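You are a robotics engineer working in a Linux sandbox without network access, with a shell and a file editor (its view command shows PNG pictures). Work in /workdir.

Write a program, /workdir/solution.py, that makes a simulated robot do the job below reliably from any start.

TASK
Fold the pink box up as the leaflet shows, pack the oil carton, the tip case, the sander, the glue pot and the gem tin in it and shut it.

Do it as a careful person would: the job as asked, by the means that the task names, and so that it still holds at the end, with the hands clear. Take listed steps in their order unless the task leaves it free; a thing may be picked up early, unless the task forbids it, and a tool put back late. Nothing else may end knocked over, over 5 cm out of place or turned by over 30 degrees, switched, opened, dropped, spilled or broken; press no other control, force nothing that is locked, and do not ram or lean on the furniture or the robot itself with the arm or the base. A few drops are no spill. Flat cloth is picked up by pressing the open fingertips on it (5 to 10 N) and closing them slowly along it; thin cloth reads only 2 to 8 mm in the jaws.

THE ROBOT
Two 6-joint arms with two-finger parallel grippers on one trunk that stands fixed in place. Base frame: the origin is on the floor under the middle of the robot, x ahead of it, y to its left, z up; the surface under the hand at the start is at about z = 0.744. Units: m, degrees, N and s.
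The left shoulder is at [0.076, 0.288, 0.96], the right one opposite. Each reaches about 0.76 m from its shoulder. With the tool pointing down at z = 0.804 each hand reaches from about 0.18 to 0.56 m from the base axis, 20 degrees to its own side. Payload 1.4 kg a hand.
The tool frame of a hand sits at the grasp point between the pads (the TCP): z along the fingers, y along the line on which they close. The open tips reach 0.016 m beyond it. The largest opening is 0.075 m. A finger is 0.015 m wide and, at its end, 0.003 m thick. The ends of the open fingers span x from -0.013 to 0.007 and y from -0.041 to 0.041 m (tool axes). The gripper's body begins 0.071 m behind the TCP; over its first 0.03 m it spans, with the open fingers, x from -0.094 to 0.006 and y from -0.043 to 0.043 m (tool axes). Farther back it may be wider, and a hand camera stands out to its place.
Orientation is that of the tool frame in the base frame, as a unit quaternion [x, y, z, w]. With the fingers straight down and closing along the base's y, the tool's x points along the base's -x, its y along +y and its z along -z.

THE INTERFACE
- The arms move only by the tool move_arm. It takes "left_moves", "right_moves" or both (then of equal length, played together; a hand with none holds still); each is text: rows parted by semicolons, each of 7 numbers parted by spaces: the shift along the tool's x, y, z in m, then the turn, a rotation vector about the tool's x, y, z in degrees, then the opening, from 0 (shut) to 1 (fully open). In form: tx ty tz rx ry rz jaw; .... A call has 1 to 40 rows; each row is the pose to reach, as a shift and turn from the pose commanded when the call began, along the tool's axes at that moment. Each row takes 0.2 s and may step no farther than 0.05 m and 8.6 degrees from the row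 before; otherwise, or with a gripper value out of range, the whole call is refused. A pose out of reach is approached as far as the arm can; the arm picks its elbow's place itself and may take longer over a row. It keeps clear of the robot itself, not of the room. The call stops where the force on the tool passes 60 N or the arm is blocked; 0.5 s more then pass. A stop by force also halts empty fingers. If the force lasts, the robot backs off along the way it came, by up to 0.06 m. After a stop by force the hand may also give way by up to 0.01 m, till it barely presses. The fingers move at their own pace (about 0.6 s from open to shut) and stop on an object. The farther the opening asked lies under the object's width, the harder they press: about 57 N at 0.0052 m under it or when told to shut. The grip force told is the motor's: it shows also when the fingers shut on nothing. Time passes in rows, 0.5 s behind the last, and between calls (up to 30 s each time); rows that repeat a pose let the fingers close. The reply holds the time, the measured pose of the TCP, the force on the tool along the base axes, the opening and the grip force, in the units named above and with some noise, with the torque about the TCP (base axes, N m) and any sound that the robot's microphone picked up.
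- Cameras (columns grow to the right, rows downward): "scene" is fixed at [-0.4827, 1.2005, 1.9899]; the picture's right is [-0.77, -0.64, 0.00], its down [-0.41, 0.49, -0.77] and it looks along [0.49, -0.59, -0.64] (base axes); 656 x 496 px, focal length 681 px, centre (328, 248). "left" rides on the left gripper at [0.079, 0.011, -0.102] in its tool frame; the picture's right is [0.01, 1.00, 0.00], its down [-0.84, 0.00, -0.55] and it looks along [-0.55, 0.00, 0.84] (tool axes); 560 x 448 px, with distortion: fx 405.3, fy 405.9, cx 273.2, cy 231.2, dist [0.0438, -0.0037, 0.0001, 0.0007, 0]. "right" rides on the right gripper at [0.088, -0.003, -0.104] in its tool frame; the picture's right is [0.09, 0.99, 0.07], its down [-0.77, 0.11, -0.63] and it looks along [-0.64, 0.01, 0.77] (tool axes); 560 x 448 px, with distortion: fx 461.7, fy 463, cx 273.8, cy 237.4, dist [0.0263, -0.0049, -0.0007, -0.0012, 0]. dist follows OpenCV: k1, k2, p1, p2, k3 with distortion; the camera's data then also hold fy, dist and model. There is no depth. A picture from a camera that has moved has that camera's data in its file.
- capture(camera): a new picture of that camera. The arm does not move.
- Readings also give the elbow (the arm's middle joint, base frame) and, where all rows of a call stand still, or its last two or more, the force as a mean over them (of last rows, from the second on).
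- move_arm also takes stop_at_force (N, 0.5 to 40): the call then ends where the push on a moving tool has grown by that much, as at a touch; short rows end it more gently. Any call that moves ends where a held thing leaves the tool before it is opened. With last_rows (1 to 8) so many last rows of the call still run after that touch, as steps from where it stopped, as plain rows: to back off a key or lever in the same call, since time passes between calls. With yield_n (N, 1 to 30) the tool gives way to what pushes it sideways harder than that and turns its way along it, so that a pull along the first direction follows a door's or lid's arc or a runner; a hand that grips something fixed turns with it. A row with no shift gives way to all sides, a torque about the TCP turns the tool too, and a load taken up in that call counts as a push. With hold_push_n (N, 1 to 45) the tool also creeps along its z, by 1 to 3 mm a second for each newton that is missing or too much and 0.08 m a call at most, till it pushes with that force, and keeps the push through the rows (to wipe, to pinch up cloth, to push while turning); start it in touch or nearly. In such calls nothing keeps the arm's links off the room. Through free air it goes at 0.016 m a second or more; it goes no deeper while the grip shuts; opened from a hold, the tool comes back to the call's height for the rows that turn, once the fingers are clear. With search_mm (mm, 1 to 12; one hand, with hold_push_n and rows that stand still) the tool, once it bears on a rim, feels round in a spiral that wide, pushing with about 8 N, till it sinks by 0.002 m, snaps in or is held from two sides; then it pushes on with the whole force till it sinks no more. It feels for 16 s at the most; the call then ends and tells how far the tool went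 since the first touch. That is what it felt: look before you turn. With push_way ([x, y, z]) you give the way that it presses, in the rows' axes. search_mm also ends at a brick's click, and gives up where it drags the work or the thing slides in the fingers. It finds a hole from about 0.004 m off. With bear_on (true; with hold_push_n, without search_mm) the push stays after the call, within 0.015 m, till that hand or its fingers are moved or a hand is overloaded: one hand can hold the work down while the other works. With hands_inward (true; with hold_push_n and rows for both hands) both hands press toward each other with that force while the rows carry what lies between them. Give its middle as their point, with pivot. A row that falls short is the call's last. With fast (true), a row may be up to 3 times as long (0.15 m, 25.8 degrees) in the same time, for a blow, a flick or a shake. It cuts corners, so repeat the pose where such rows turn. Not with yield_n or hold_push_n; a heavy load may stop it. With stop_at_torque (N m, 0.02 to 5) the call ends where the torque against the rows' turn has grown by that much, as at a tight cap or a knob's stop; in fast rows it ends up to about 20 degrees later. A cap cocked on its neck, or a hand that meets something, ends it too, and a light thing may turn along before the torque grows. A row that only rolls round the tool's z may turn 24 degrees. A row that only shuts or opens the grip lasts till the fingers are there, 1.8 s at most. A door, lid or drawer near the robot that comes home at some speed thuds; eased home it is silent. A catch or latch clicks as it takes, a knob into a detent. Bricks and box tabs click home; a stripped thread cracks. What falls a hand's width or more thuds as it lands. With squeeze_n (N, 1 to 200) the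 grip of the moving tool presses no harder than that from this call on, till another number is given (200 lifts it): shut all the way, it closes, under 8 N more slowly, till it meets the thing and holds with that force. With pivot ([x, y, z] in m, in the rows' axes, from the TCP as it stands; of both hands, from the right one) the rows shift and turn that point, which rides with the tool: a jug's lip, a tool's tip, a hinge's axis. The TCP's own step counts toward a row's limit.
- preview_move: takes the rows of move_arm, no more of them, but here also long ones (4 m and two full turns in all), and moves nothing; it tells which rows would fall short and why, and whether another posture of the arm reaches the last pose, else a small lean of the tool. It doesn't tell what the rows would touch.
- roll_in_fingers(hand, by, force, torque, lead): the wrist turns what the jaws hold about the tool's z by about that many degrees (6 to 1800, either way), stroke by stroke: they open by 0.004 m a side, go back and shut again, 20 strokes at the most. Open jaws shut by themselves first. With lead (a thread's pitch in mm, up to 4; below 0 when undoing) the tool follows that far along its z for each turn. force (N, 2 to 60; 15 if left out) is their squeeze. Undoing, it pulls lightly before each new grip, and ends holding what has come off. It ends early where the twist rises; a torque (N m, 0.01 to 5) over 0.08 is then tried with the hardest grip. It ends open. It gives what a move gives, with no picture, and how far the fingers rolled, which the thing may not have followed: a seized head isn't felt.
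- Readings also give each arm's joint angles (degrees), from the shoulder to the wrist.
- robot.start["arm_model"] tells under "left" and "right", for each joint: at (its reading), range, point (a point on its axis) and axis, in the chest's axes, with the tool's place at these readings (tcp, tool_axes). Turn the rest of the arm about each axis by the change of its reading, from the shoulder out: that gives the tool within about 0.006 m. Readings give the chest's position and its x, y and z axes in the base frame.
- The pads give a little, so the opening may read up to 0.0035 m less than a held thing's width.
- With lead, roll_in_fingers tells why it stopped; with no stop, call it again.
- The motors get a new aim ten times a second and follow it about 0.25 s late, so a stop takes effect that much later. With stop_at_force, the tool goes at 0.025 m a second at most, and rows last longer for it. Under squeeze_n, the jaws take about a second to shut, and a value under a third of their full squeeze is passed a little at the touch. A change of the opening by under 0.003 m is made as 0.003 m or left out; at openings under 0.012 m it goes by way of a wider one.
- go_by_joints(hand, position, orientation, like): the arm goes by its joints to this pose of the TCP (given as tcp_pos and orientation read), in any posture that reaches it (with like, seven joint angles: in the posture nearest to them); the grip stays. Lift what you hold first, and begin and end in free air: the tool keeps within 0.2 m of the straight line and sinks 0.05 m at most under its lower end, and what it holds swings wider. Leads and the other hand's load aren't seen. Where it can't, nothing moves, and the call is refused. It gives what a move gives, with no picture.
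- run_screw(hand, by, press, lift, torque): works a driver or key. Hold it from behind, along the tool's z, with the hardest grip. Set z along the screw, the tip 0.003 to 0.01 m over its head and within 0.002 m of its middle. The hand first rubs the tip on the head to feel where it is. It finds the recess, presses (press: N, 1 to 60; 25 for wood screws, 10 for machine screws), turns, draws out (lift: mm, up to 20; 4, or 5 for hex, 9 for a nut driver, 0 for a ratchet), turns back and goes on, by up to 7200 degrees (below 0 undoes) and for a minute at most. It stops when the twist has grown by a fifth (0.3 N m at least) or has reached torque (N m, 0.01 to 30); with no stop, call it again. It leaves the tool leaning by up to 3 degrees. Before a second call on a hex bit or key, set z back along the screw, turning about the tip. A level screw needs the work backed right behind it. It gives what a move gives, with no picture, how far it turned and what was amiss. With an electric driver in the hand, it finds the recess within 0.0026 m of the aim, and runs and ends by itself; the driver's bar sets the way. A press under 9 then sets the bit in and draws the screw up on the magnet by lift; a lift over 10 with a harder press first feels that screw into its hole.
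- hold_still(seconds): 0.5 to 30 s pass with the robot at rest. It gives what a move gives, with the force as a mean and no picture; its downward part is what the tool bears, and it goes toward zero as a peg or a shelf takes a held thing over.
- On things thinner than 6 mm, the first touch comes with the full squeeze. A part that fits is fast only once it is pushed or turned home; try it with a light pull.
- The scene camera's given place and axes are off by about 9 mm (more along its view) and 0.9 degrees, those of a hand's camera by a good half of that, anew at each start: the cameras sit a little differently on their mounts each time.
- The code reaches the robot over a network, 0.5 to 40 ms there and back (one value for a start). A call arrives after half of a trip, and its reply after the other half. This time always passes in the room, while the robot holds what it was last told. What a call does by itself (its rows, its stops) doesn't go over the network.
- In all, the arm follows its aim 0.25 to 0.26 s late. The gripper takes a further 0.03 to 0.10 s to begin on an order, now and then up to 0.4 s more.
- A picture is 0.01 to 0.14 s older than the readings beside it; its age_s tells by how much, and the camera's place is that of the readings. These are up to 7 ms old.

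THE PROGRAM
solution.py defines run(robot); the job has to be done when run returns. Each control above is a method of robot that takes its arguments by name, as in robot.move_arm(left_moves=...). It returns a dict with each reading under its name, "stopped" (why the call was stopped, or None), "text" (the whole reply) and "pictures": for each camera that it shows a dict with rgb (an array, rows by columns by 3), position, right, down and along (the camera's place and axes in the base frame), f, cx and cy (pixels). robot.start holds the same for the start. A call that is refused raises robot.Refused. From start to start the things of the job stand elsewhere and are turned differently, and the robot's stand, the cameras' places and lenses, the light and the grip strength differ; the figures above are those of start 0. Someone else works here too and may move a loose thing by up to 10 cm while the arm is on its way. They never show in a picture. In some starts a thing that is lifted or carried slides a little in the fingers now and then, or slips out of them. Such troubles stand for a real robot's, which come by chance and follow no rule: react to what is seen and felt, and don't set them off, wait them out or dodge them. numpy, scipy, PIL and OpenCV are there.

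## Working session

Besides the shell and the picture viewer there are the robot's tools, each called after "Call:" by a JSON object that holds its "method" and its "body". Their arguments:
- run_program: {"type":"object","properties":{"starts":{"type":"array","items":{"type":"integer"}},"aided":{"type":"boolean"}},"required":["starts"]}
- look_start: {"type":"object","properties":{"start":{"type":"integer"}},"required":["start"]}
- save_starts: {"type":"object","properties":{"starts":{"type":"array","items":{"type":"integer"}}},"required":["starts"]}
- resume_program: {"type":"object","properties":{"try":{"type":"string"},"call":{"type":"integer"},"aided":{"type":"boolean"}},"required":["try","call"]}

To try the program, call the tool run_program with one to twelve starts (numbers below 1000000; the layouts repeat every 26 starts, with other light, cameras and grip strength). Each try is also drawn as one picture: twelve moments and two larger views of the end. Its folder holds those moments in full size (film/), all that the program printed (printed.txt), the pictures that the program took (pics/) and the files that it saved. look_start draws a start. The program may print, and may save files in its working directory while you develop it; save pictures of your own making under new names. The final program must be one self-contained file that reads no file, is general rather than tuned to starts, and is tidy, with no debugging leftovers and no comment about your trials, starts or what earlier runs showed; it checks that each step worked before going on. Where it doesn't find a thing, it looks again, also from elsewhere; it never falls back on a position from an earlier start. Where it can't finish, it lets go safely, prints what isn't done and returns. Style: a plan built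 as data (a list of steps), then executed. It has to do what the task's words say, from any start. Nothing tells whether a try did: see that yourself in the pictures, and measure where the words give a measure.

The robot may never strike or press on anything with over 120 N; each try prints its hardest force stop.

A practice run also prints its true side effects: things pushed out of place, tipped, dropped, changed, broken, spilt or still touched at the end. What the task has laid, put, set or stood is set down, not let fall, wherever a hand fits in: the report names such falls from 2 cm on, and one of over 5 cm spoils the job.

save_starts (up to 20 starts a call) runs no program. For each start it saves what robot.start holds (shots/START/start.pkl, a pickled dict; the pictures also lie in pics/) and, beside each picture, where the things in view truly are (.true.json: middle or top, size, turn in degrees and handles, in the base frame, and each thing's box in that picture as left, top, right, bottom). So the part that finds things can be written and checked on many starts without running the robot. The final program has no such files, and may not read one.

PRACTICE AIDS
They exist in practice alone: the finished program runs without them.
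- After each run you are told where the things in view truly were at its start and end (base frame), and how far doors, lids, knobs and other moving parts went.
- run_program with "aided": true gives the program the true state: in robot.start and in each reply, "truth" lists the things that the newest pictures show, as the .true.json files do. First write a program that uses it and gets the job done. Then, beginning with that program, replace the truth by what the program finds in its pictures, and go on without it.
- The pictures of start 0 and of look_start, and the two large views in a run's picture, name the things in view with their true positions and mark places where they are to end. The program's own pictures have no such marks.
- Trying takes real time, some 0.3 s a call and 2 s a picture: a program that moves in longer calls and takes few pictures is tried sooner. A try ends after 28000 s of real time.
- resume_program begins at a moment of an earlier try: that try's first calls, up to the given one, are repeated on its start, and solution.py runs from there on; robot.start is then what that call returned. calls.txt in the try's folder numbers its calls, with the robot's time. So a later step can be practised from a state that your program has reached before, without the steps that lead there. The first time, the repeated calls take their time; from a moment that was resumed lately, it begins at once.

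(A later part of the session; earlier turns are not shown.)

View /workdir/tmp/a.png

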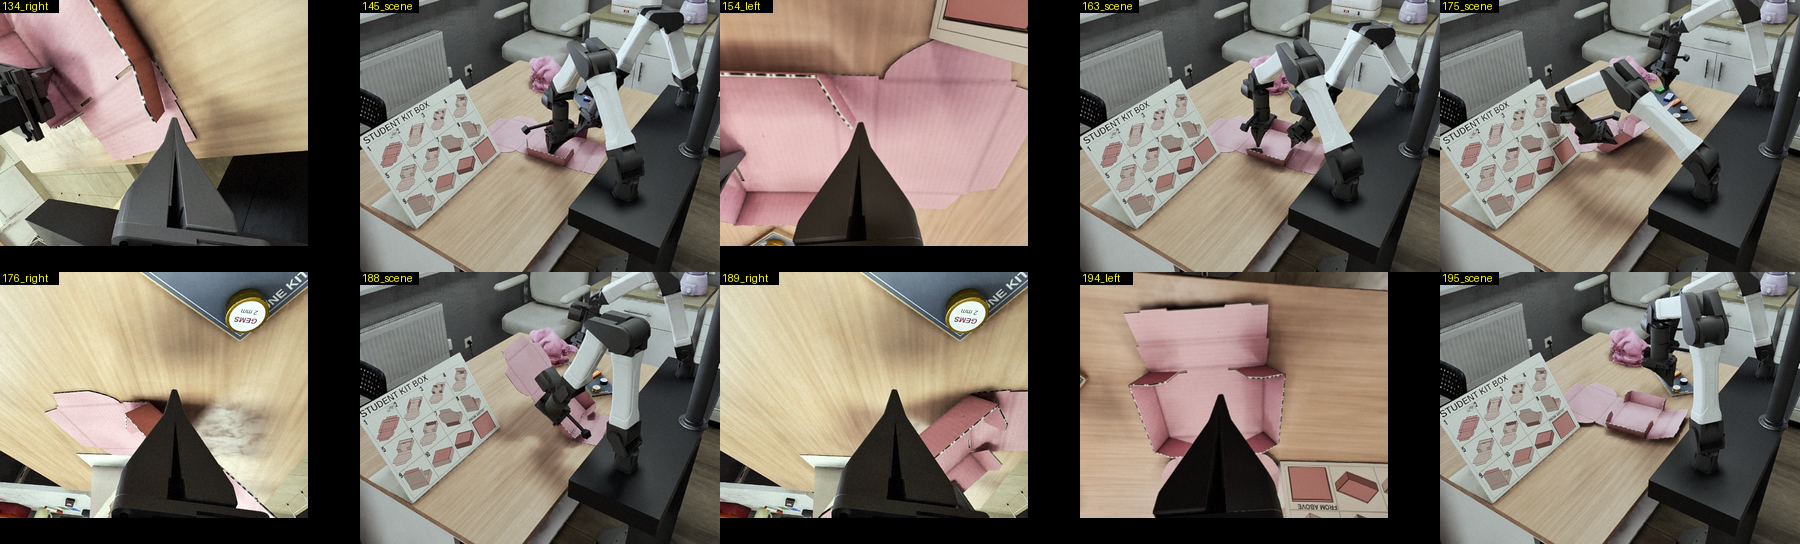

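```bash
cd /workdir && cat src/a_head.py src/b_arm.py src/c_rig.py
```

```text
"""Fold the pink mailer box as its leaflet shows, pack the five goods and shut the lid."""
from dataclasses import dataclass, field, replace

import cv2
import numpy as np
from scipy.ndimage import map_coordinates
from scipy.optimize import least_squares
from scipy.spatial.transform import Rotation

HANDS = ("left", "right")
OTHER = {"left": "right", "right": "left"}
SIGN = {"left": 1, "right": -1}
X, Y, Z = np.eye(3)
DOWN = np.diag([-1.0, 1.0, -1.0])
TIP = np.array([-0.003, 0.0, 0.016])  # middle of the fingertips, tool axes
OPENING = 0.075


class Failed(Exception):
    """A step could not be brought to its end."""


def rot(axis, degrees):
    """Rotation matrix about a unit axis; an array of angles gives a stack of them."""
    a = np.radians(np.asarray(degrees, float))[..., None, None]
    k = np.cross(np.eye(3), axis)
    return np.eye(3) + np.sin(a) * k + (1 - np.cos(a)) * (k @ k)


def rotvec(matrix):
    return Rotation.from_matrix(matrix).as_rotvec()


def unrotvec(vector):
    return Rotation.from_rotvec(vector).as_matrix()


def wrap(degrees, period=360):
    return (degrees + period / 2) % period - period / 2


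def heading(vector):
    return np.degrees(np.arctan2(vector[1], vector[0]))


def attitude(azimuth, tilt, roll=0):
    """Tool axes with the fingers tilted from straight down toward an azimuth, then rolled."""
    return rot(Z, azimuth) @ rot(Y, -np.asarray(tilt)) @ rot(Z, roll) @ DOWN


class Arm:
    """Kinematics and joint springs of one arm."""

    JOINTS = [0, 1, 3, 4, 5, 6]
    SQUARE = np.array([0.0, 0.0, 90.0, 0.0, 90.0, 0.0])  # upper arm upright, the rest level
    STIFFNESS = np.array([80.0, 80.0, 80.0, 10.0, 10.0, 10.0])  # N m / rad

    # Balls (mm) that fill a finger (tool x, z, radius), the gripper (tool x, y, z, radius)
    # and the arm (link, ahead of and above the wrist in the square posture, radius).
    FINGER = np.array([(2, 13, 3), (-7, 13, 3), (2, 0, 4), (-16, 0, 4), (0, -14, 6), (-26, -14, 6),
                       (-2, -29, 8), (-20, -29, 8), (-38, -29, 8), (-5, -44, 11), (-30, -44, 11),
                       (-58, -46, 11), (-82, -56, 11)]) / 1000
    GRIPPER = np.array([(x, y, -66, 18) for x in (-8, -42, -76) for y in (-28, 28)]
                       + [(-44, 0, z, 31) for z in (-95, -130, -165)]
                       + [(20, 0, -110, 8), (50, 0, -110, 8), (90, 0, -113, 22)]) / 1000
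    LINKS = [(3, 74, 55, 38), (3, 30, 40, 28), (2, 0, 0, 40), (2, -60, 0, 32), (2, -110, 0, 32),
             (2, -160, 0, 32), (2, -210, -10, 40), (2, -245, -60, 60)]
    RADII = np.r_[FINGER[:, 2], FINGER[:, 2], GRIPPER[:, 3], np.array(LINKS)[:, 3] / 1000]
    FINGERS = 2 * len(FINGER)

    def __init__(self, start, hand):
        model = start["arm_model"][hand]
        chest, origin = np.array(start["chest axes"]), np.array(start["chest position"])
        self.zero = np.array(model["at"])[self.JOINTS]
        self.limits = np.array(model["range"])[self.JOINTS]
        self.points = np.array(model["point"])[self.JOINTS] @ chest + origin
        axes = np.array(model["axis"])[self.JOINTS] @ chest
        self.axes = axes / np.linalg.norm(axes, axis=1)[:, None]
        self.tcp = np.array(model["tcp"]) @ chest + origin
        self.tool = unrotvec(rotvec((np.array(model["tool_axes"]) @ chest).T))
        links, shifts = self.links(self.SQUARE)
        self.tcp, self.tool = self.forward(self.SQUARE)
        self.points = np.einsum("kij,kj->ki", links, self.points) + shifts
        self.axes = np.round(np.einsum("kij,kj->ki", links, self.axes))
        self.zero = self.SQUARE

    def links(self, q):
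        """Turn and shift of each link from where it is in the square posture."""
        turn, shift, turns, shifts = np.eye(3), np.zeros(3), [], []
        for k, (point, axis) in enumerate(zip(self.points, self.axes)):
            after = turn @ rot(axis, q[..., k] - self.zero[k])
            turn, shift = after, shift + (turn - after) @ point
            turns.append(turn)
            shifts.append(shift)
        return np.stack(turns, -3), np.stack(shifts, -2)

    def forward(self, q):
        turns, shifts = self.links(q)
        return turns[..., 5, :, :] @ self.tcp + shifts[..., 5, :], turns[..., 5, :, :] @ self.tool

    def inverse(self, tcp, axes):
        """Joint angles for a pose, and the room (degrees) left to the joints' ends."""
        base, shoulder, elbow, wrist, knuckle, flange = self.points
        centre = np.array([knuckle[0], flange[1], flange[2]])
        hand = axes @ self.tool.T
        w = tcp + hand @ (centre - self.tcp) - base
        yaw = np.degrees(np.arctan2(w[..., 1], w[..., 0]))
        hand = rot(Z, -yaw) @ hand
        pitch = np.arctan2(-hand[..., 2, 0], hand[..., 0, 0])
        swing = np.degrees(np.arcsin(np.clip(hand[..., 1, 0], -1, 1)))
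        rest = rot(Z, -swing) @ rot(Y, -np.degrees(pitch)) @ hand
        roll = np.degrees(np.arctan2(rest[..., 2, 1], rest[..., 1, 1]))
        fore, last = elbow - wrist, centre[0] - wrist[0]
        a, b = elbow[2] - shoulder[2], np.hypot(fore[0], fore[2])
        out = np.hypot(w[..., 0], w[..., 1]) - last * np.cos(pitch) - (shoulder - base)[0]
        up = w[..., 2] + last * np.sin(pitch) - (shoulder - base)[2]
        cosine = (out ** 2 + up ** 2 - a * a - b * b) / (2 * a * b)
        bend = np.arccos(np.clip(cosine, -1, 1))
        q1 = np.degrees(np.arctan2(out, up) - np.arctan2(b * np.sin(bend), a + b * np.cos(bend)))
        q2 = np.degrees(bend + np.arctan2(-fore[2], -fore[0]))
        q = np.stack([yaw * self.axes[0, 2], q1, q2, np.degrees(pitch) - q1 - q2 + 90,
                      90 + swing * self.axes[4, 2], roll * self.axes[5, 0]], -1)
        room = np.minimum(q - self.limits[:, 0], self.limits[:, 1] - q).min(-1)
        return q, np.minimum(room, np.degrees(bend) - 15 - 100 * np.maximum(cosine - 1, 0))

    def jacobian(self, q, point):
        """How a point of the hand moves with each joint (m / rad), one row for each joint."""
        turns, shifts = self.links(q)
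        axes = np.einsum("...kij,kj->...ki", turns, self.axes)
        points = np.einsum("...kij,kj->...ki", turns, self.points) + shifts
        return np.cross(axes, point[..., None, :] - points)

    def strain(self, q, point, force):
        """How far (degrees) the joints' aims must lead for the point to push with this force."""
        torque = np.einsum("...ki,...i->...k", self.jacobian(q, point), force)
        return np.degrees(torque / self.STIFFNESS)



    def led(self, aim):
        """Joint angles to command for an aim."""
        q = self.inverse(*aim.pose)[0]
        return np.clip(q + self.strain(q, aim.at, aim.force), self.limits[:, 0] + 0.5, self.limits[:, 1] - 0.5)

    def balls(self, q, jaw):
        """Middles of the balls that fill fingers, gripper and forearm."""
        turns, shifts = self.links(q)
        x, z, radius = self.FINGER.T
        hand = np.vstack([np.c_[x, side * (jaw * OPENING / 2 + radius - 0.001), z] for side in (1, -1)]
                         + [self.GRIPPER[:, :3]]) @ self.tool.T + self.tcp
        parts = [(5, hand)] + [(k, self.points[3] + np.array([[ahead, 0, above]]) / 1000)
                               for k, ahead, above, _ in self.LINKS]
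        return np.concatenate([points @ np.swapaxes(turns[..., k, :, :], -1, -2) + shifts[..., k, None, :]
                               for k, points in parts], -2)
@dataclass
class Aim:
    """Where a point of the tool is to be, and the force with which it is to push there.

    While a move is being chosen, places and axes are stacks: one entry for each candidate."""

    at: np.ndarray
    axes: np.ndarray
    jaw: float = 0.0
    force: np.ndarray = field(default_factory=lambda: np.zeros(3))
    point: np.ndarray = field(default_factory=TIP.copy)

    def about(self, point):
        return replace(self, at=self.at + self.axes @ (point - self.point), point=point)

    def shifted(self, by):
        return replace(self, at=self.at + by, force=np.zeros(3))

    def pick(self, index):
        return replace(self, at=self.at[index] if self.at.ndim > 1 else self.at, axes=self.axes[index])

    @property
    def pose(self):
        return self.at - self.axes @ self.point, self.axes


class Rig:
    """Both arms, commanded by aims in the base frame."""

    FRICTION = np.array([0.1, 0.5, 0.25, 0.3, 0.2, 0.3])  # degrees by which a joint trails

    def __init__(self, robot):
        self.robot, self.reply = robot, robot.start
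        self.arm = {h: Arm(robot.start, h) for h in HANDS}
        self.offset = {h: np.zeros(6) for h in HANDS}  # true joint angles less their readings
        self.sent = {h: self.reading(h) for h in HANDS}
        self.lead = {h: np.zeros(6) for h in HANDS}
        self.aim = {h: Aim(self.where(h), self.axes(h), 1.0) for h in HANDS}
        self.heard = ""

    def reading(self, hand):
        return (np.array(self.reply[hand + "_tcp_pos"]),
                Rotation.from_quat(self.reply[hand + "_orientation"]).as_matrix())

    def joints(self, hand):
        return self.arm[hand].inverse(*self.reading(hand))[0]

    def axes(self, hand):
        return self.arm[hand].forward(self.joints(hand) + self.offset[hand])[1]

    def where(self, hand, point=TIP):
        tcp, axes = self.arm[hand].forward(self.joints(hand) + self.offset[hand])
        return tcp + axes @ point

    def gap(self, hand):
        return self.reply[hand + "_gripper_width"]

    def course(self, hand, first, last, rows):
        """Poses to command on the straight way between two aims."""
        arm, first = self.arm[hand], first.about(last.point)
        s = np.linspace(0, 1, rows + 1)[:, None]
        at = first.at + s * (last.at - first.at)
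        axes = first.axes @ unrotvec(s * rotvec(first.axes.T @ last.axes))
        q = arm.inverse(at - axes @ last.point, axes)[0]
        return self.command(hand, q, arm.strain(q, at, first.force + s * (last.force - first.force)),
                            first.jaw + s[:, 0] * (last.jaw - first.jaw))

    def command(self, hand, q, strain, jaws):
        """Poses to command so that the joints, soft and with friction, pass through these angles."""
        arm, steps, q = self.arm[hand], np.diff(q, axis=0), (q + strain)[1:]
        for k, step in enumerate(steps):
            self.lead[hand] = np.clip(self.lead[hand] + 2 * step, -self.FRICTION, self.FRICTION)
            q[k] += self.lead[hand] - self.offset[hand]
        q = np.clip(q, arm.limits[:, 0] + 0.5, arm.limits[:, 1] - 0.5)
        return list(zip(*arm.forward(q), jaws[1:]))

    def travel(self, route, aims):
        """Take the arms through rows of joint angles (left, then right) to these aims."""
        poses = {h: self.command(h, route[:, HANDS.index(h)], 0, [a.jaw] * len(route)) for h, a in aims.items()}
        self.aim.update(aims)
        return self.send(poses)

    def move(self, aims, speed=0.2, rows=1, **options):
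        """Take each hand through its aim or list of aims; false if a row fell short."""
        ways = {h: a if isinstance(a, list) else [a] for h, a in aims.items()}
        poses = {h: [] for h in ways}
        for k in range(max(map(len, ways.values()))):
            ends = {h: way[min(k, len(way) - 1)] for h, way in ways.items()}
            need = [rows]
            for h, end in ends.items():
                now = self.aim[h].about(end.point)
                need += [np.linalg.norm(end.at - now.at) / (0.2 * speed),
                         np.degrees(np.linalg.norm(rotvec(now.axes.T @ end.axes))) / 7.5,
                         np.linalg.norm(end.force - now.force) / 5]
            for h, end in ends.items():
                poses[h] += self.course(h, self.aim[h], end, int(np.ceil(max(need))))
                self.aim[h] = end
        return self.send(poses, **options)

    def spell(self, hand, poses):
        origin, axes = self.sent[hand]
        return "; ".join(" ".join(f"{v:.5f}" for v in (*(p - origin) @ axes, *np.degrees(rotvec(axes.T @ r)), jaw))
                         for p, r, jaw in poses)

    def allows(self, route, ways):
        """Whether the robot's own check lets the arms take this route and then these ways."""
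        moves = {}
        for h, way in ways.items():
            q = [*route[np.linspace(0, len(route) - 1, 7).astype(int)[1:], HANDS.index(h)],
                 *(self.arm[h].led(aim) for aim in way[:34])]
            moves[h + "_moves"] = self.spell(h, [(*self.arm[h].forward(row), way[0].jaw) for row in q])
        try:
            return "fall short" not in self.robot.preview_move(**moves)["text"]
        except self.robot.Refused:
            return False

    def send(self, poses, **options):
        """Play commanded poses, split so that no row and no call is too long."""
        rows, before = [], {h: self.sent[h] for h in poses}
        for row in zip(*poses.values()):
            row = dict(zip(poses, row))
            steps = {h: (p - before[h][0], rotvec(before[h][1].T @ r)) for h, (p, r, _) in row.items()}
            parts = 1 + int(max(max(np.linalg.norm(d) / 0.049, np.degrees(np.linalg.norm(t)) / 8.4)
                                for d, t in steps.values()))
            for s in np.arange(1, parts + 1) / parts:
                rows.append({h: (before[h][0] + s * d, before[h][1] @ unrotvec(s * t), row[h][2])
                             for h, (d, t) in steps.items()})
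            before = row
        for k in range(0, len(rows), 40):
            moves = {h + "_moves": self.spell(h, [row[h] for row in rows[k:k + 40]]) for h in poses}
            self.sent.update({h: pose[:2] for h, pose in rows[k:k + 40][-1].items()})
            self.reply = self.robot.move_arm(**moves, **options)
            self.heard += self.reply["text"]
            lost = [h for h in HANDS if self.reply["stopped"] or h + " hand out of reach" in self.reply["text"]]
            for h in lost:
                self.sent[h] = self.reading(h)
                self.aim[h] = Aim(self.where(h), self.axes(h), self.aim[h].jaw)
            if lost:
                return False
        return True
```

```bash
cd /workdir && cat src/d_box.py src/e_plan.py dev/x1.py
```

```text
def mirrored(outline):
    return [(u, -v) for u, v in outline[::-1]]


def make_panels():
    """The blank's panels: parent, a point of the crease, the way out from it, and the outline.

    Flat coordinates: u toward the lid, v to the left, from the middle of the floor."""
    across = {
        "floor": (None, 0, 1, [(76.7, 96.5), (-76.5, 96.5)]),
        "front wall": ("floor", -76.5, -1, [(-76.5, 96.5), (-124.5, 96.5)]),
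        "wall top": ("front wall", -124.5, -1, [(-124.5, 94.5), (-131.2, 94.5)]),
        "inner wall": ("wall top", -131.2, -1, [(-131.2, 93), (-179, 93), (-179, 70), (-182, 68),
                                                (-182, 39), (-179, 37)]),
        "back wall": ("floor", 76.7, 1, [(125, 96.5), (76.7, 96.5)]),
        "lid": ("back wall", 125, 1, [(268, 92), (125, 92)]),
        "flap": ("lid", 268, 1, [(306, 74), (268, 84)]),
    }
    panels = {name: (parent, u * X, way * X, half + mirrored(half))
              for name, (parent, u, way, half) in across.items()}
    paired = {
        "side": ("floor", 96.5 * Y, Y, [(73.3, 96.5), (73.3, 145), (-73.3, 145), (-73.3, 96.5)]),
        "front ear": ("side", -73.3 * X, -X, [(-73.3, 98.5), (-73.3, 143), (-116, 143), (-131, 134), (-131, 98.5)]),
        "back ear": ("side", 73.3 * X, X, [(127.5, 98.5), (127.5, 134), (113, 143), (73.3, 143), (73.3, 98.5)]),
        "wing": ("lid", 92 * Y, Y, [(264, 92), (252, 129), (170, 129), (150, 119), (135, 107), (128, 92)]),
    }
    for hand, sign in SIGN.items():
        flip = np.array([1, sign, 1])
        for name, (parent, crease, way, outline) in paired.items():
            panels[f"{hand} {name}"] = (f"{hand} {parent}" if parent in paired else parent, crease * flip,
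                                        way * flip, outline if sign > 0 else mirrored(outline))
    return {name: Panel(parent, crease / 1000, way, np.pad(outline, ((0, 0), (0, 1))) / 1000)
            for name, (parent, crease, way, outline) in panels.items()}


@dataclass
class Panel:
    parent: str
    crease: np.ndarray
    way: np.ndarray
    outline: np.ndarray


PANELS = make_panels()
CARD = 0.003


@dataclass
class Block:
    """A cuboid, given by a frame and two opposite corners in it."""

    turn: np.ndarray
    shift: np.ndarray
    low: np.ndarray
    high: np.ndarray

    def distance(self, points):
        local = (points - self.shift) @ self.turn
        return np.linalg.norm(local - np.clip(local, self.low, self.high), axis=-1)


@dataclass
class Box:
    """Where the box lies (middle of its floor, heading of the lid) and how far each crease is folded."""

    origin: np.ndarray
    turn: float
    angles: dict = field(default_factory=lambda: dict.fromkeys(PANELS, 0.0))

    def folded(self, angles):
        return replace(self, angles={**self.angles, **angles})

    def frame(self, name):
        """Turn and shift that take a panel's flat coordinates to the base frame."""
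        panel = PANELS[name]
        if panel.parent is None:
            return rot(Z, self.turn), self.origin
        turn, shift = self.frame(panel.parent)
        after = turn @ rot(np.cross(panel.way, Z), self.angles[name])
        return after, shift + (turn - after) @ panel.crease

    def place(self, name, flat):
        turn, shift = self.frame(name)
        return np.asarray(flat) @ turn.T + shift

    def slab(self, name):
        outline = PANELS[name].outline
        return Block(*self.frame(name), outline.min(0) - CARD / 2 * Z, outline.max(0) + CARD / 2 * Z)


@dataclass
class Stroke:
    """Candidates for one hand's way: its aims, what each candidate costs, and the panels it may touch."""

    hand: str
    aims: list
    cost: np.ndarray
    touches: tuple = ()


def shortfall(room, wanted):
    """Penalty that is 0 with the wanted room, 1 with none, and grows fast beyond."""
    lack = np.maximum(1 - room / wanted, 0)
    return lack ** 2 + 4 * np.maximum(lack - 0.8, 0)


class Planner:
    """Chooses poses and routes that keep the arms clear of each other, the box and the room."""

    BODY = [Block(np.eye(3), np.zeros(3), np.array(low), np.array(high)) for low, high in (
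        ((-0.13, -0.4, 0.86), (0.14, 0.4, 0.93)), ((-0.08, -0.08, 0), (0.08, 0.08, 1.8)),
        ((0, 0.25, 0.92), (0.17, 0.35, 1.05)), ((0, -0.35, 0.92), (0.17, -0.25, 1.05)))]
    WANTED = np.where(np.arange(len(Arm.RADII)) < Arm.FINGERS, 0.008, 0.02)

    def __init__(self, rig):
        self.rig, self.obstacles = rig, {}
        self.random = np.random.default_rng(0)

    def clearance(self, balls, box, touches=()):
        """Free room around each ball."""
        room = balls[..., 2] - (box.origin[2] - CARD / 2)
        for name in touches:
            room = np.minimum(room, (box.slab(name) if name in PANELS else self.obstacles[name]).distance(balls))
        if touches:
            room[..., Arm.RADII < 0.007] = 1
        for block in (*self.BODY, *(b for n, b in self.obstacles.items() if n not in touches),
                      *(box.slab(name) for name in PANELS if name not in touches)):
            room = np.minimum(room, block.distance(balls))
        return room - Arm.RADII

    @staticmethod
    def gap(first, second):
        """Least room between two arms' balls."""
        big = (Arm.RADII > 0.007) | (Arm.RADII < 0.0035)
        a, b, radii = first[..., big, :], second[..., big, :], Arm.RADII[big]
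        squares = (a * a).sum(-1)[..., None] + (b * b).sum(-1)[..., None, :] - 2 * a @ np.swapaxes(b, -1, -2)
        return (np.sqrt(np.abs(squares)) - radii[:, None] - radii).min((-1, -2))

    def rate(self, stroke, boxes, keep):
        """The best candidates of a stroke: index, cost, and the balls as they stand and as commanded."""
        arm = self.rig.arm[stroke.hand]
        q, room = map(np.array, zip(*(arm.inverse(*aim.pose) for aim in stroke.aims)))
        cost = stroke.cost + shortfall(room.min(0), 10)
        best = np.argsort(cost + 0.3 * self.random.random(len(cost)))[:1200]
        cost, worst, balls = cost[best], 0, []
        for joints, aim, box in zip(q[:, best], (aim.pick(best) for aim in stroke.aims), boxes):
            led = joints + arm.strain(joints, aim.at, aim.force)
            balls.append([arm.balls(joints, aim.jaw), arm.balls(led, aim.jaw)])
            ends = np.minimum(led - arm.limits[:, 0], arm.limits[:, 1] - led).min(-1)
            body = np.min([block.distance(balls[-1][1]) - Arm.RADII for block in self.BODY], (0, 2))
            near = shortfall(self.clearance(balls[-1][0], box, stroke.touches), self.WANTED).max(-1)
            worst = np.maximum(worst, near + shortfall(ends, 4) + shortfall(body, 0.03))
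        order = np.argsort(cost + worst)[:keep]
        return best[order], (cost + worst)[order], np.moveaxis(np.array(balls, np.float32), 2, 0)[order]

    def ranking(self, boxes, strokes):
        """Costs and ways of the best candidates of one stroke, or of the best pairs for two hands."""
        index, cost, balls = self.rate(strokes[0], boxes, 12)
        ranks = [(c, [i]) for c, i in zip(cost, index)]
        if len(strokes) > 1:
            others, extra, beside = self.rate(strokes[1], boxes, 150)
            total = np.array([c + extra + shortfall(self.gap(b, beside).min(1), np.array([0.035, 0.025])).max(-1)
                              for c, b in zip(cost, balls)])
            ranks = []
            for _ in range(min(total.shape)):
                i, k = np.unravel_index(total.argmin(), total.shape)
                ranks.append((total[i, k], [index[i], others[k]]))
                total[i] = total[:, k] = np.inf
        return [(c, {s.hand: [aim.pick(i) for aim in s.aims] for s, i in zip(strokes, picks)}) for c, picks in ranks]

    def route(self, aims, box):
        """Rows of joint angles that take the hands to these aims through free air."""
        rig = self.rig
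        ends = np.array([[rig.arm[h].inverse(*a.get(h, rig.aim[h]).pose)[0] for h in HANDS] for a in ({}, aims)])
        moving = np.array([[h in aims] for h in HANDS])

        def curve(bulges, count):
            s = np.linspace(0, 1, count)[:, None, None]
            bulge = (1 - s) * bulges[:, :1] + s * bulges[:, 1:]
            return ends[0] + s * (ends[1] - ends[0]) + 4 * s * (1 - s) * bulge

        def price(bulges):
            q = curve(bulges, 26)
            balls = [rig.arm[h].balls(q[:, :, k], max(rig.aim[h].jaw, aims.get(h, rig.aim[h]).jaw))
                     for k, h in enumerate(HANDS)]
            bad = shortfall(self.gap(*balls), 0.04)
            for k, h in enumerate(HANDS):
                if h in aims:
                    low, high = rig.arm[h].limits.T
                    bad += shortfall(np.minimum(q[:, :, k] - low, high - q[:, :, k]).min(-1), 5)
                    bad += shortfall(self.clearance(balls[k], box).min(-1), 0.025)
            return np.maximum(bad - bad[:, [0, -1]].max(1, keepdims=True), 0).sum(1)

        best, spread = np.zeros((1, 2, 2, 6)), 16
        for _ in range(6 if price(best)[0] > 0.02 else 0):
            tries = best + spread * moving * self.random.normal(size=(60, 2, 2, 6)) * np.linspace(0, 1, 60)[:, None, None, None]
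            best, spread = tries[[np.argmin(price(tries) + (tries ** 2).sum((1, 2, 3)) / 2e4)]], spread * 0.8
        fine = curve(best, 200)[0]
        way = np.r_[0, np.cumsum((np.abs(np.diff(fine, axis=0)) / [6, 7, 7, 8, 8, 8]).max((1, 2)))]
        eased = (1 - np.cos(np.linspace(0, np.pi, int(way[-1] * 1.2) + 4))) / 2
        return fine[np.minimum(np.searchsorted(way, eased * way[-1]), 199)], price(best)[0]
import builtins, pickle, json, time
np.set_printoptions(precision=4, suppress=True, linewidth=200)
_f=open('log.txt','w')
def print(*a): builtins.print(*a,file=_f,flush=True)
def S(a,k=1,d=0): return ','.join(('%.'+str(d)+'f')%(x*k) for x in np.ravel(a))
SH={'pink box left side':'LS','pink box right side':'RS','pink box left front ear':'LFE','pink box right front ear':'RFE','pink box left back ear':'LBE','pink box right back ear':'RBE','pink box front wall':'FW','pink box wall top':'WT','pink box inner wall':'IW','pink box back wall':'BW','pink box lid':'LID','pink box left lid wing':'LW','pink box right lid wing':'RW','pink box lid flap':'FL'}
class Spy:
    def __init__(s,robot): s.r=robot; s.start=robot.start; s.Refused=robot.Refused; s.LOG=[]; s.last=robot.start; s.T={}; s.see(robot.start)
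    def see(s,r):
        s.fresh={SH.get(t['name'],t['name']) for t in r.get('truth',[])}
        s.T.update({SH.get(t['name'],t['name']):t for t in r.get('truth',[])})
    def __getattr__(s,n):
        def f(**kw):
            r=getattr(s.r,n)(**kw)
            if 'truth' in r: s.see(r)
            if n=='capture': s.LOG.append(dict(h=kw['camera'],pic=r['pictures'][kw['camera']],truth=r.get('truth'),read={k:v for k,v in s.last.items() if k not in('pictures','truth')}))
            elif n!='preview_move':
                s.last=r
                ex=[l for l in r['text'].split('\n') if l.split(':')[0] not in s.keys and 'joints allow' not in l and 'stops so far' not in l and 'mean force' not in l]
                if ex: print('  !!',*ex)
            return r
        return f
    keys=['t','chest position','chest axes']+[h+'_'+k for h in HANDS for k in 'tcp_pos,orientation,contact_force,ft_torque,gripper_width,grip_force,joint angles,elbow'.split(',')]
    def angles(s): return ' '.join('%s=%.0f'%(v,s.T[v]['now']) for v in SH.values() if v in s.fresh and abs(s.T[v]['now'])>1.5)
class XR(Rig):
    def __init__(s,robot):
        if 'arm_model' not in robot.start: robot.start['arm_model']=ARM
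        Rig.__init__(s,Spy(robot)); s.frame()
    def frame(s):
        t=s.robot.T['pink box']; s.o=np.array(t['centre'])-[0,0,0.0015]; s.B=rot(Z,t['yaw']+90)
    def A(s,uvw,az,tilt,roll=0,j=0,F=(0,0,0),side=0):
        return Aim(s.o+s.B@np.array(uvw)/1000,s.B@attitude(az,tilt,roll),j,s.B@np.array(F,float),TIP+Y*side*j*0.0375)
    def tip(s,h): return (s.where(h,s.aim[h].point)-s.o)@s.B*1000
    def go(s,speed=0.2,rows=1,**kw):
        aims={h:kw.pop(h) for h in HANDS if h in kw}
        for h,a in aims.items():
            for e in (a if isinstance(a,list) else [a]):
                q,room=s.arm[h].inverse(e.at-e.axes@e.point,e.axes)
                if room<0: print('UNREACH',h,S(q),S(room))
        if not s.move(aims,speed,rows,**kw): raise Failed('move')
    def ang(s,k): return s.robot.T[k]['now']
    def rep(s,tag,hands=HANDS):
        out=tag; t=s.robot.T['pink box']
        for h in hands: out+=' %s %s F%s'%(h[0],S(s.tip(h)),S(-np.array(s.reply[h+'_contact_force'])@s.B))
        print(out,'box',S((t['centre']-s.o)@s.B,1000),'y%d t%d |'%(t['yaw']+90,t['tilt']),s.robot.angles())
    def snap(s,*hs):
        for h in hs: s.robot.capture(camera=h)
    def wait(s,t): s.reply=s.robot.hold_still(seconds=t)
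    def save(s): pickle.dump(s.robot.LOG,open('log.pkl','wb'))
ARM= {'left': {'at': [48.25, 25.23, 0.0, 75.15, 79.17, 90.22, 47.99], 'range': [[-148.0, 173.0], [-88.0, 118.0], [0.0, 0.0], [2.0, 175.0], [-88.0, 88.0], [2.0, 178.0], [-118.0, 118.0]], 'point': [[0.06, 0.3, -0.0409], [0.0733, 0.2851, 0.0], [0.0733, 0.2851, 0.0], [0.1482, 0.2011, 0.2388], [0.3159, 0.0132, 0.2537], [0.3426, -0.0167, 0.18], [0.3166, 0.0127, 0.1444]], 'axis': [[0.0, 0.0, -1.0], [0.7461, 0.6658, 0.0], [0.0, 0.0, 0.0], [0.7461, 0.6658, 0.0], [0.7461, 0.6658, 0.0], [0.6658, -0.7461, 0.0078], [-0.0081, 0.0033, 1.0]], 'slides': [False, False, False, False, False, False, False], 'tcp': [0.2736, 0.0125, 0.0131], 'tool_axes': [[-1.0, 0.0046, -0.0081], [0.0046, 1.0, -0.0032], [0.0081, -0.0033, -1.0]]}, 'right': {'at': [3.19, -2.77, 0.0, 113.81, 68.79, 89.73, 3.3], 'range': [[-148.0, 173.0], [-88.0, 118.0], [0.0, 0.0], [2.0, 175.0], [-88.0, 88.0], [2.0, 178.0], [-118.0, 118.0]], 'point': [[0.06, -0.3, -0.0409], [0.08, -0.2989, 0.0], [0.08, -0.2989, 0.0], [0.0672, -0.2996, 0.2637], [0.3171, -0.2856, 0.2317], [0.3567, -0.2835, 0.1579], [0.3174, -0.2855, 0.1224]], 'axis': [[0.0, 0.0, 1.0], [-0.0557, 0.9985, 0.0], [0.0, 0.0, 0.0], [-0.0557, 0.9985, 0.0], [-0.0557, 0.9985, 0.0], [-0.9984, -0.0557, -0.003], [0.0027, 0.0048, -1.0]], 'slides': [False, False, False, False, False, False, False], 'tcp': [0.2737, -0.2848, -0.0087], 'tool_axes': [[-1.0, 0.0019, -0.0027], [0.0019, 1.0, 0.0048], [0.0027, 0.0048, -1.0]]}}
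```

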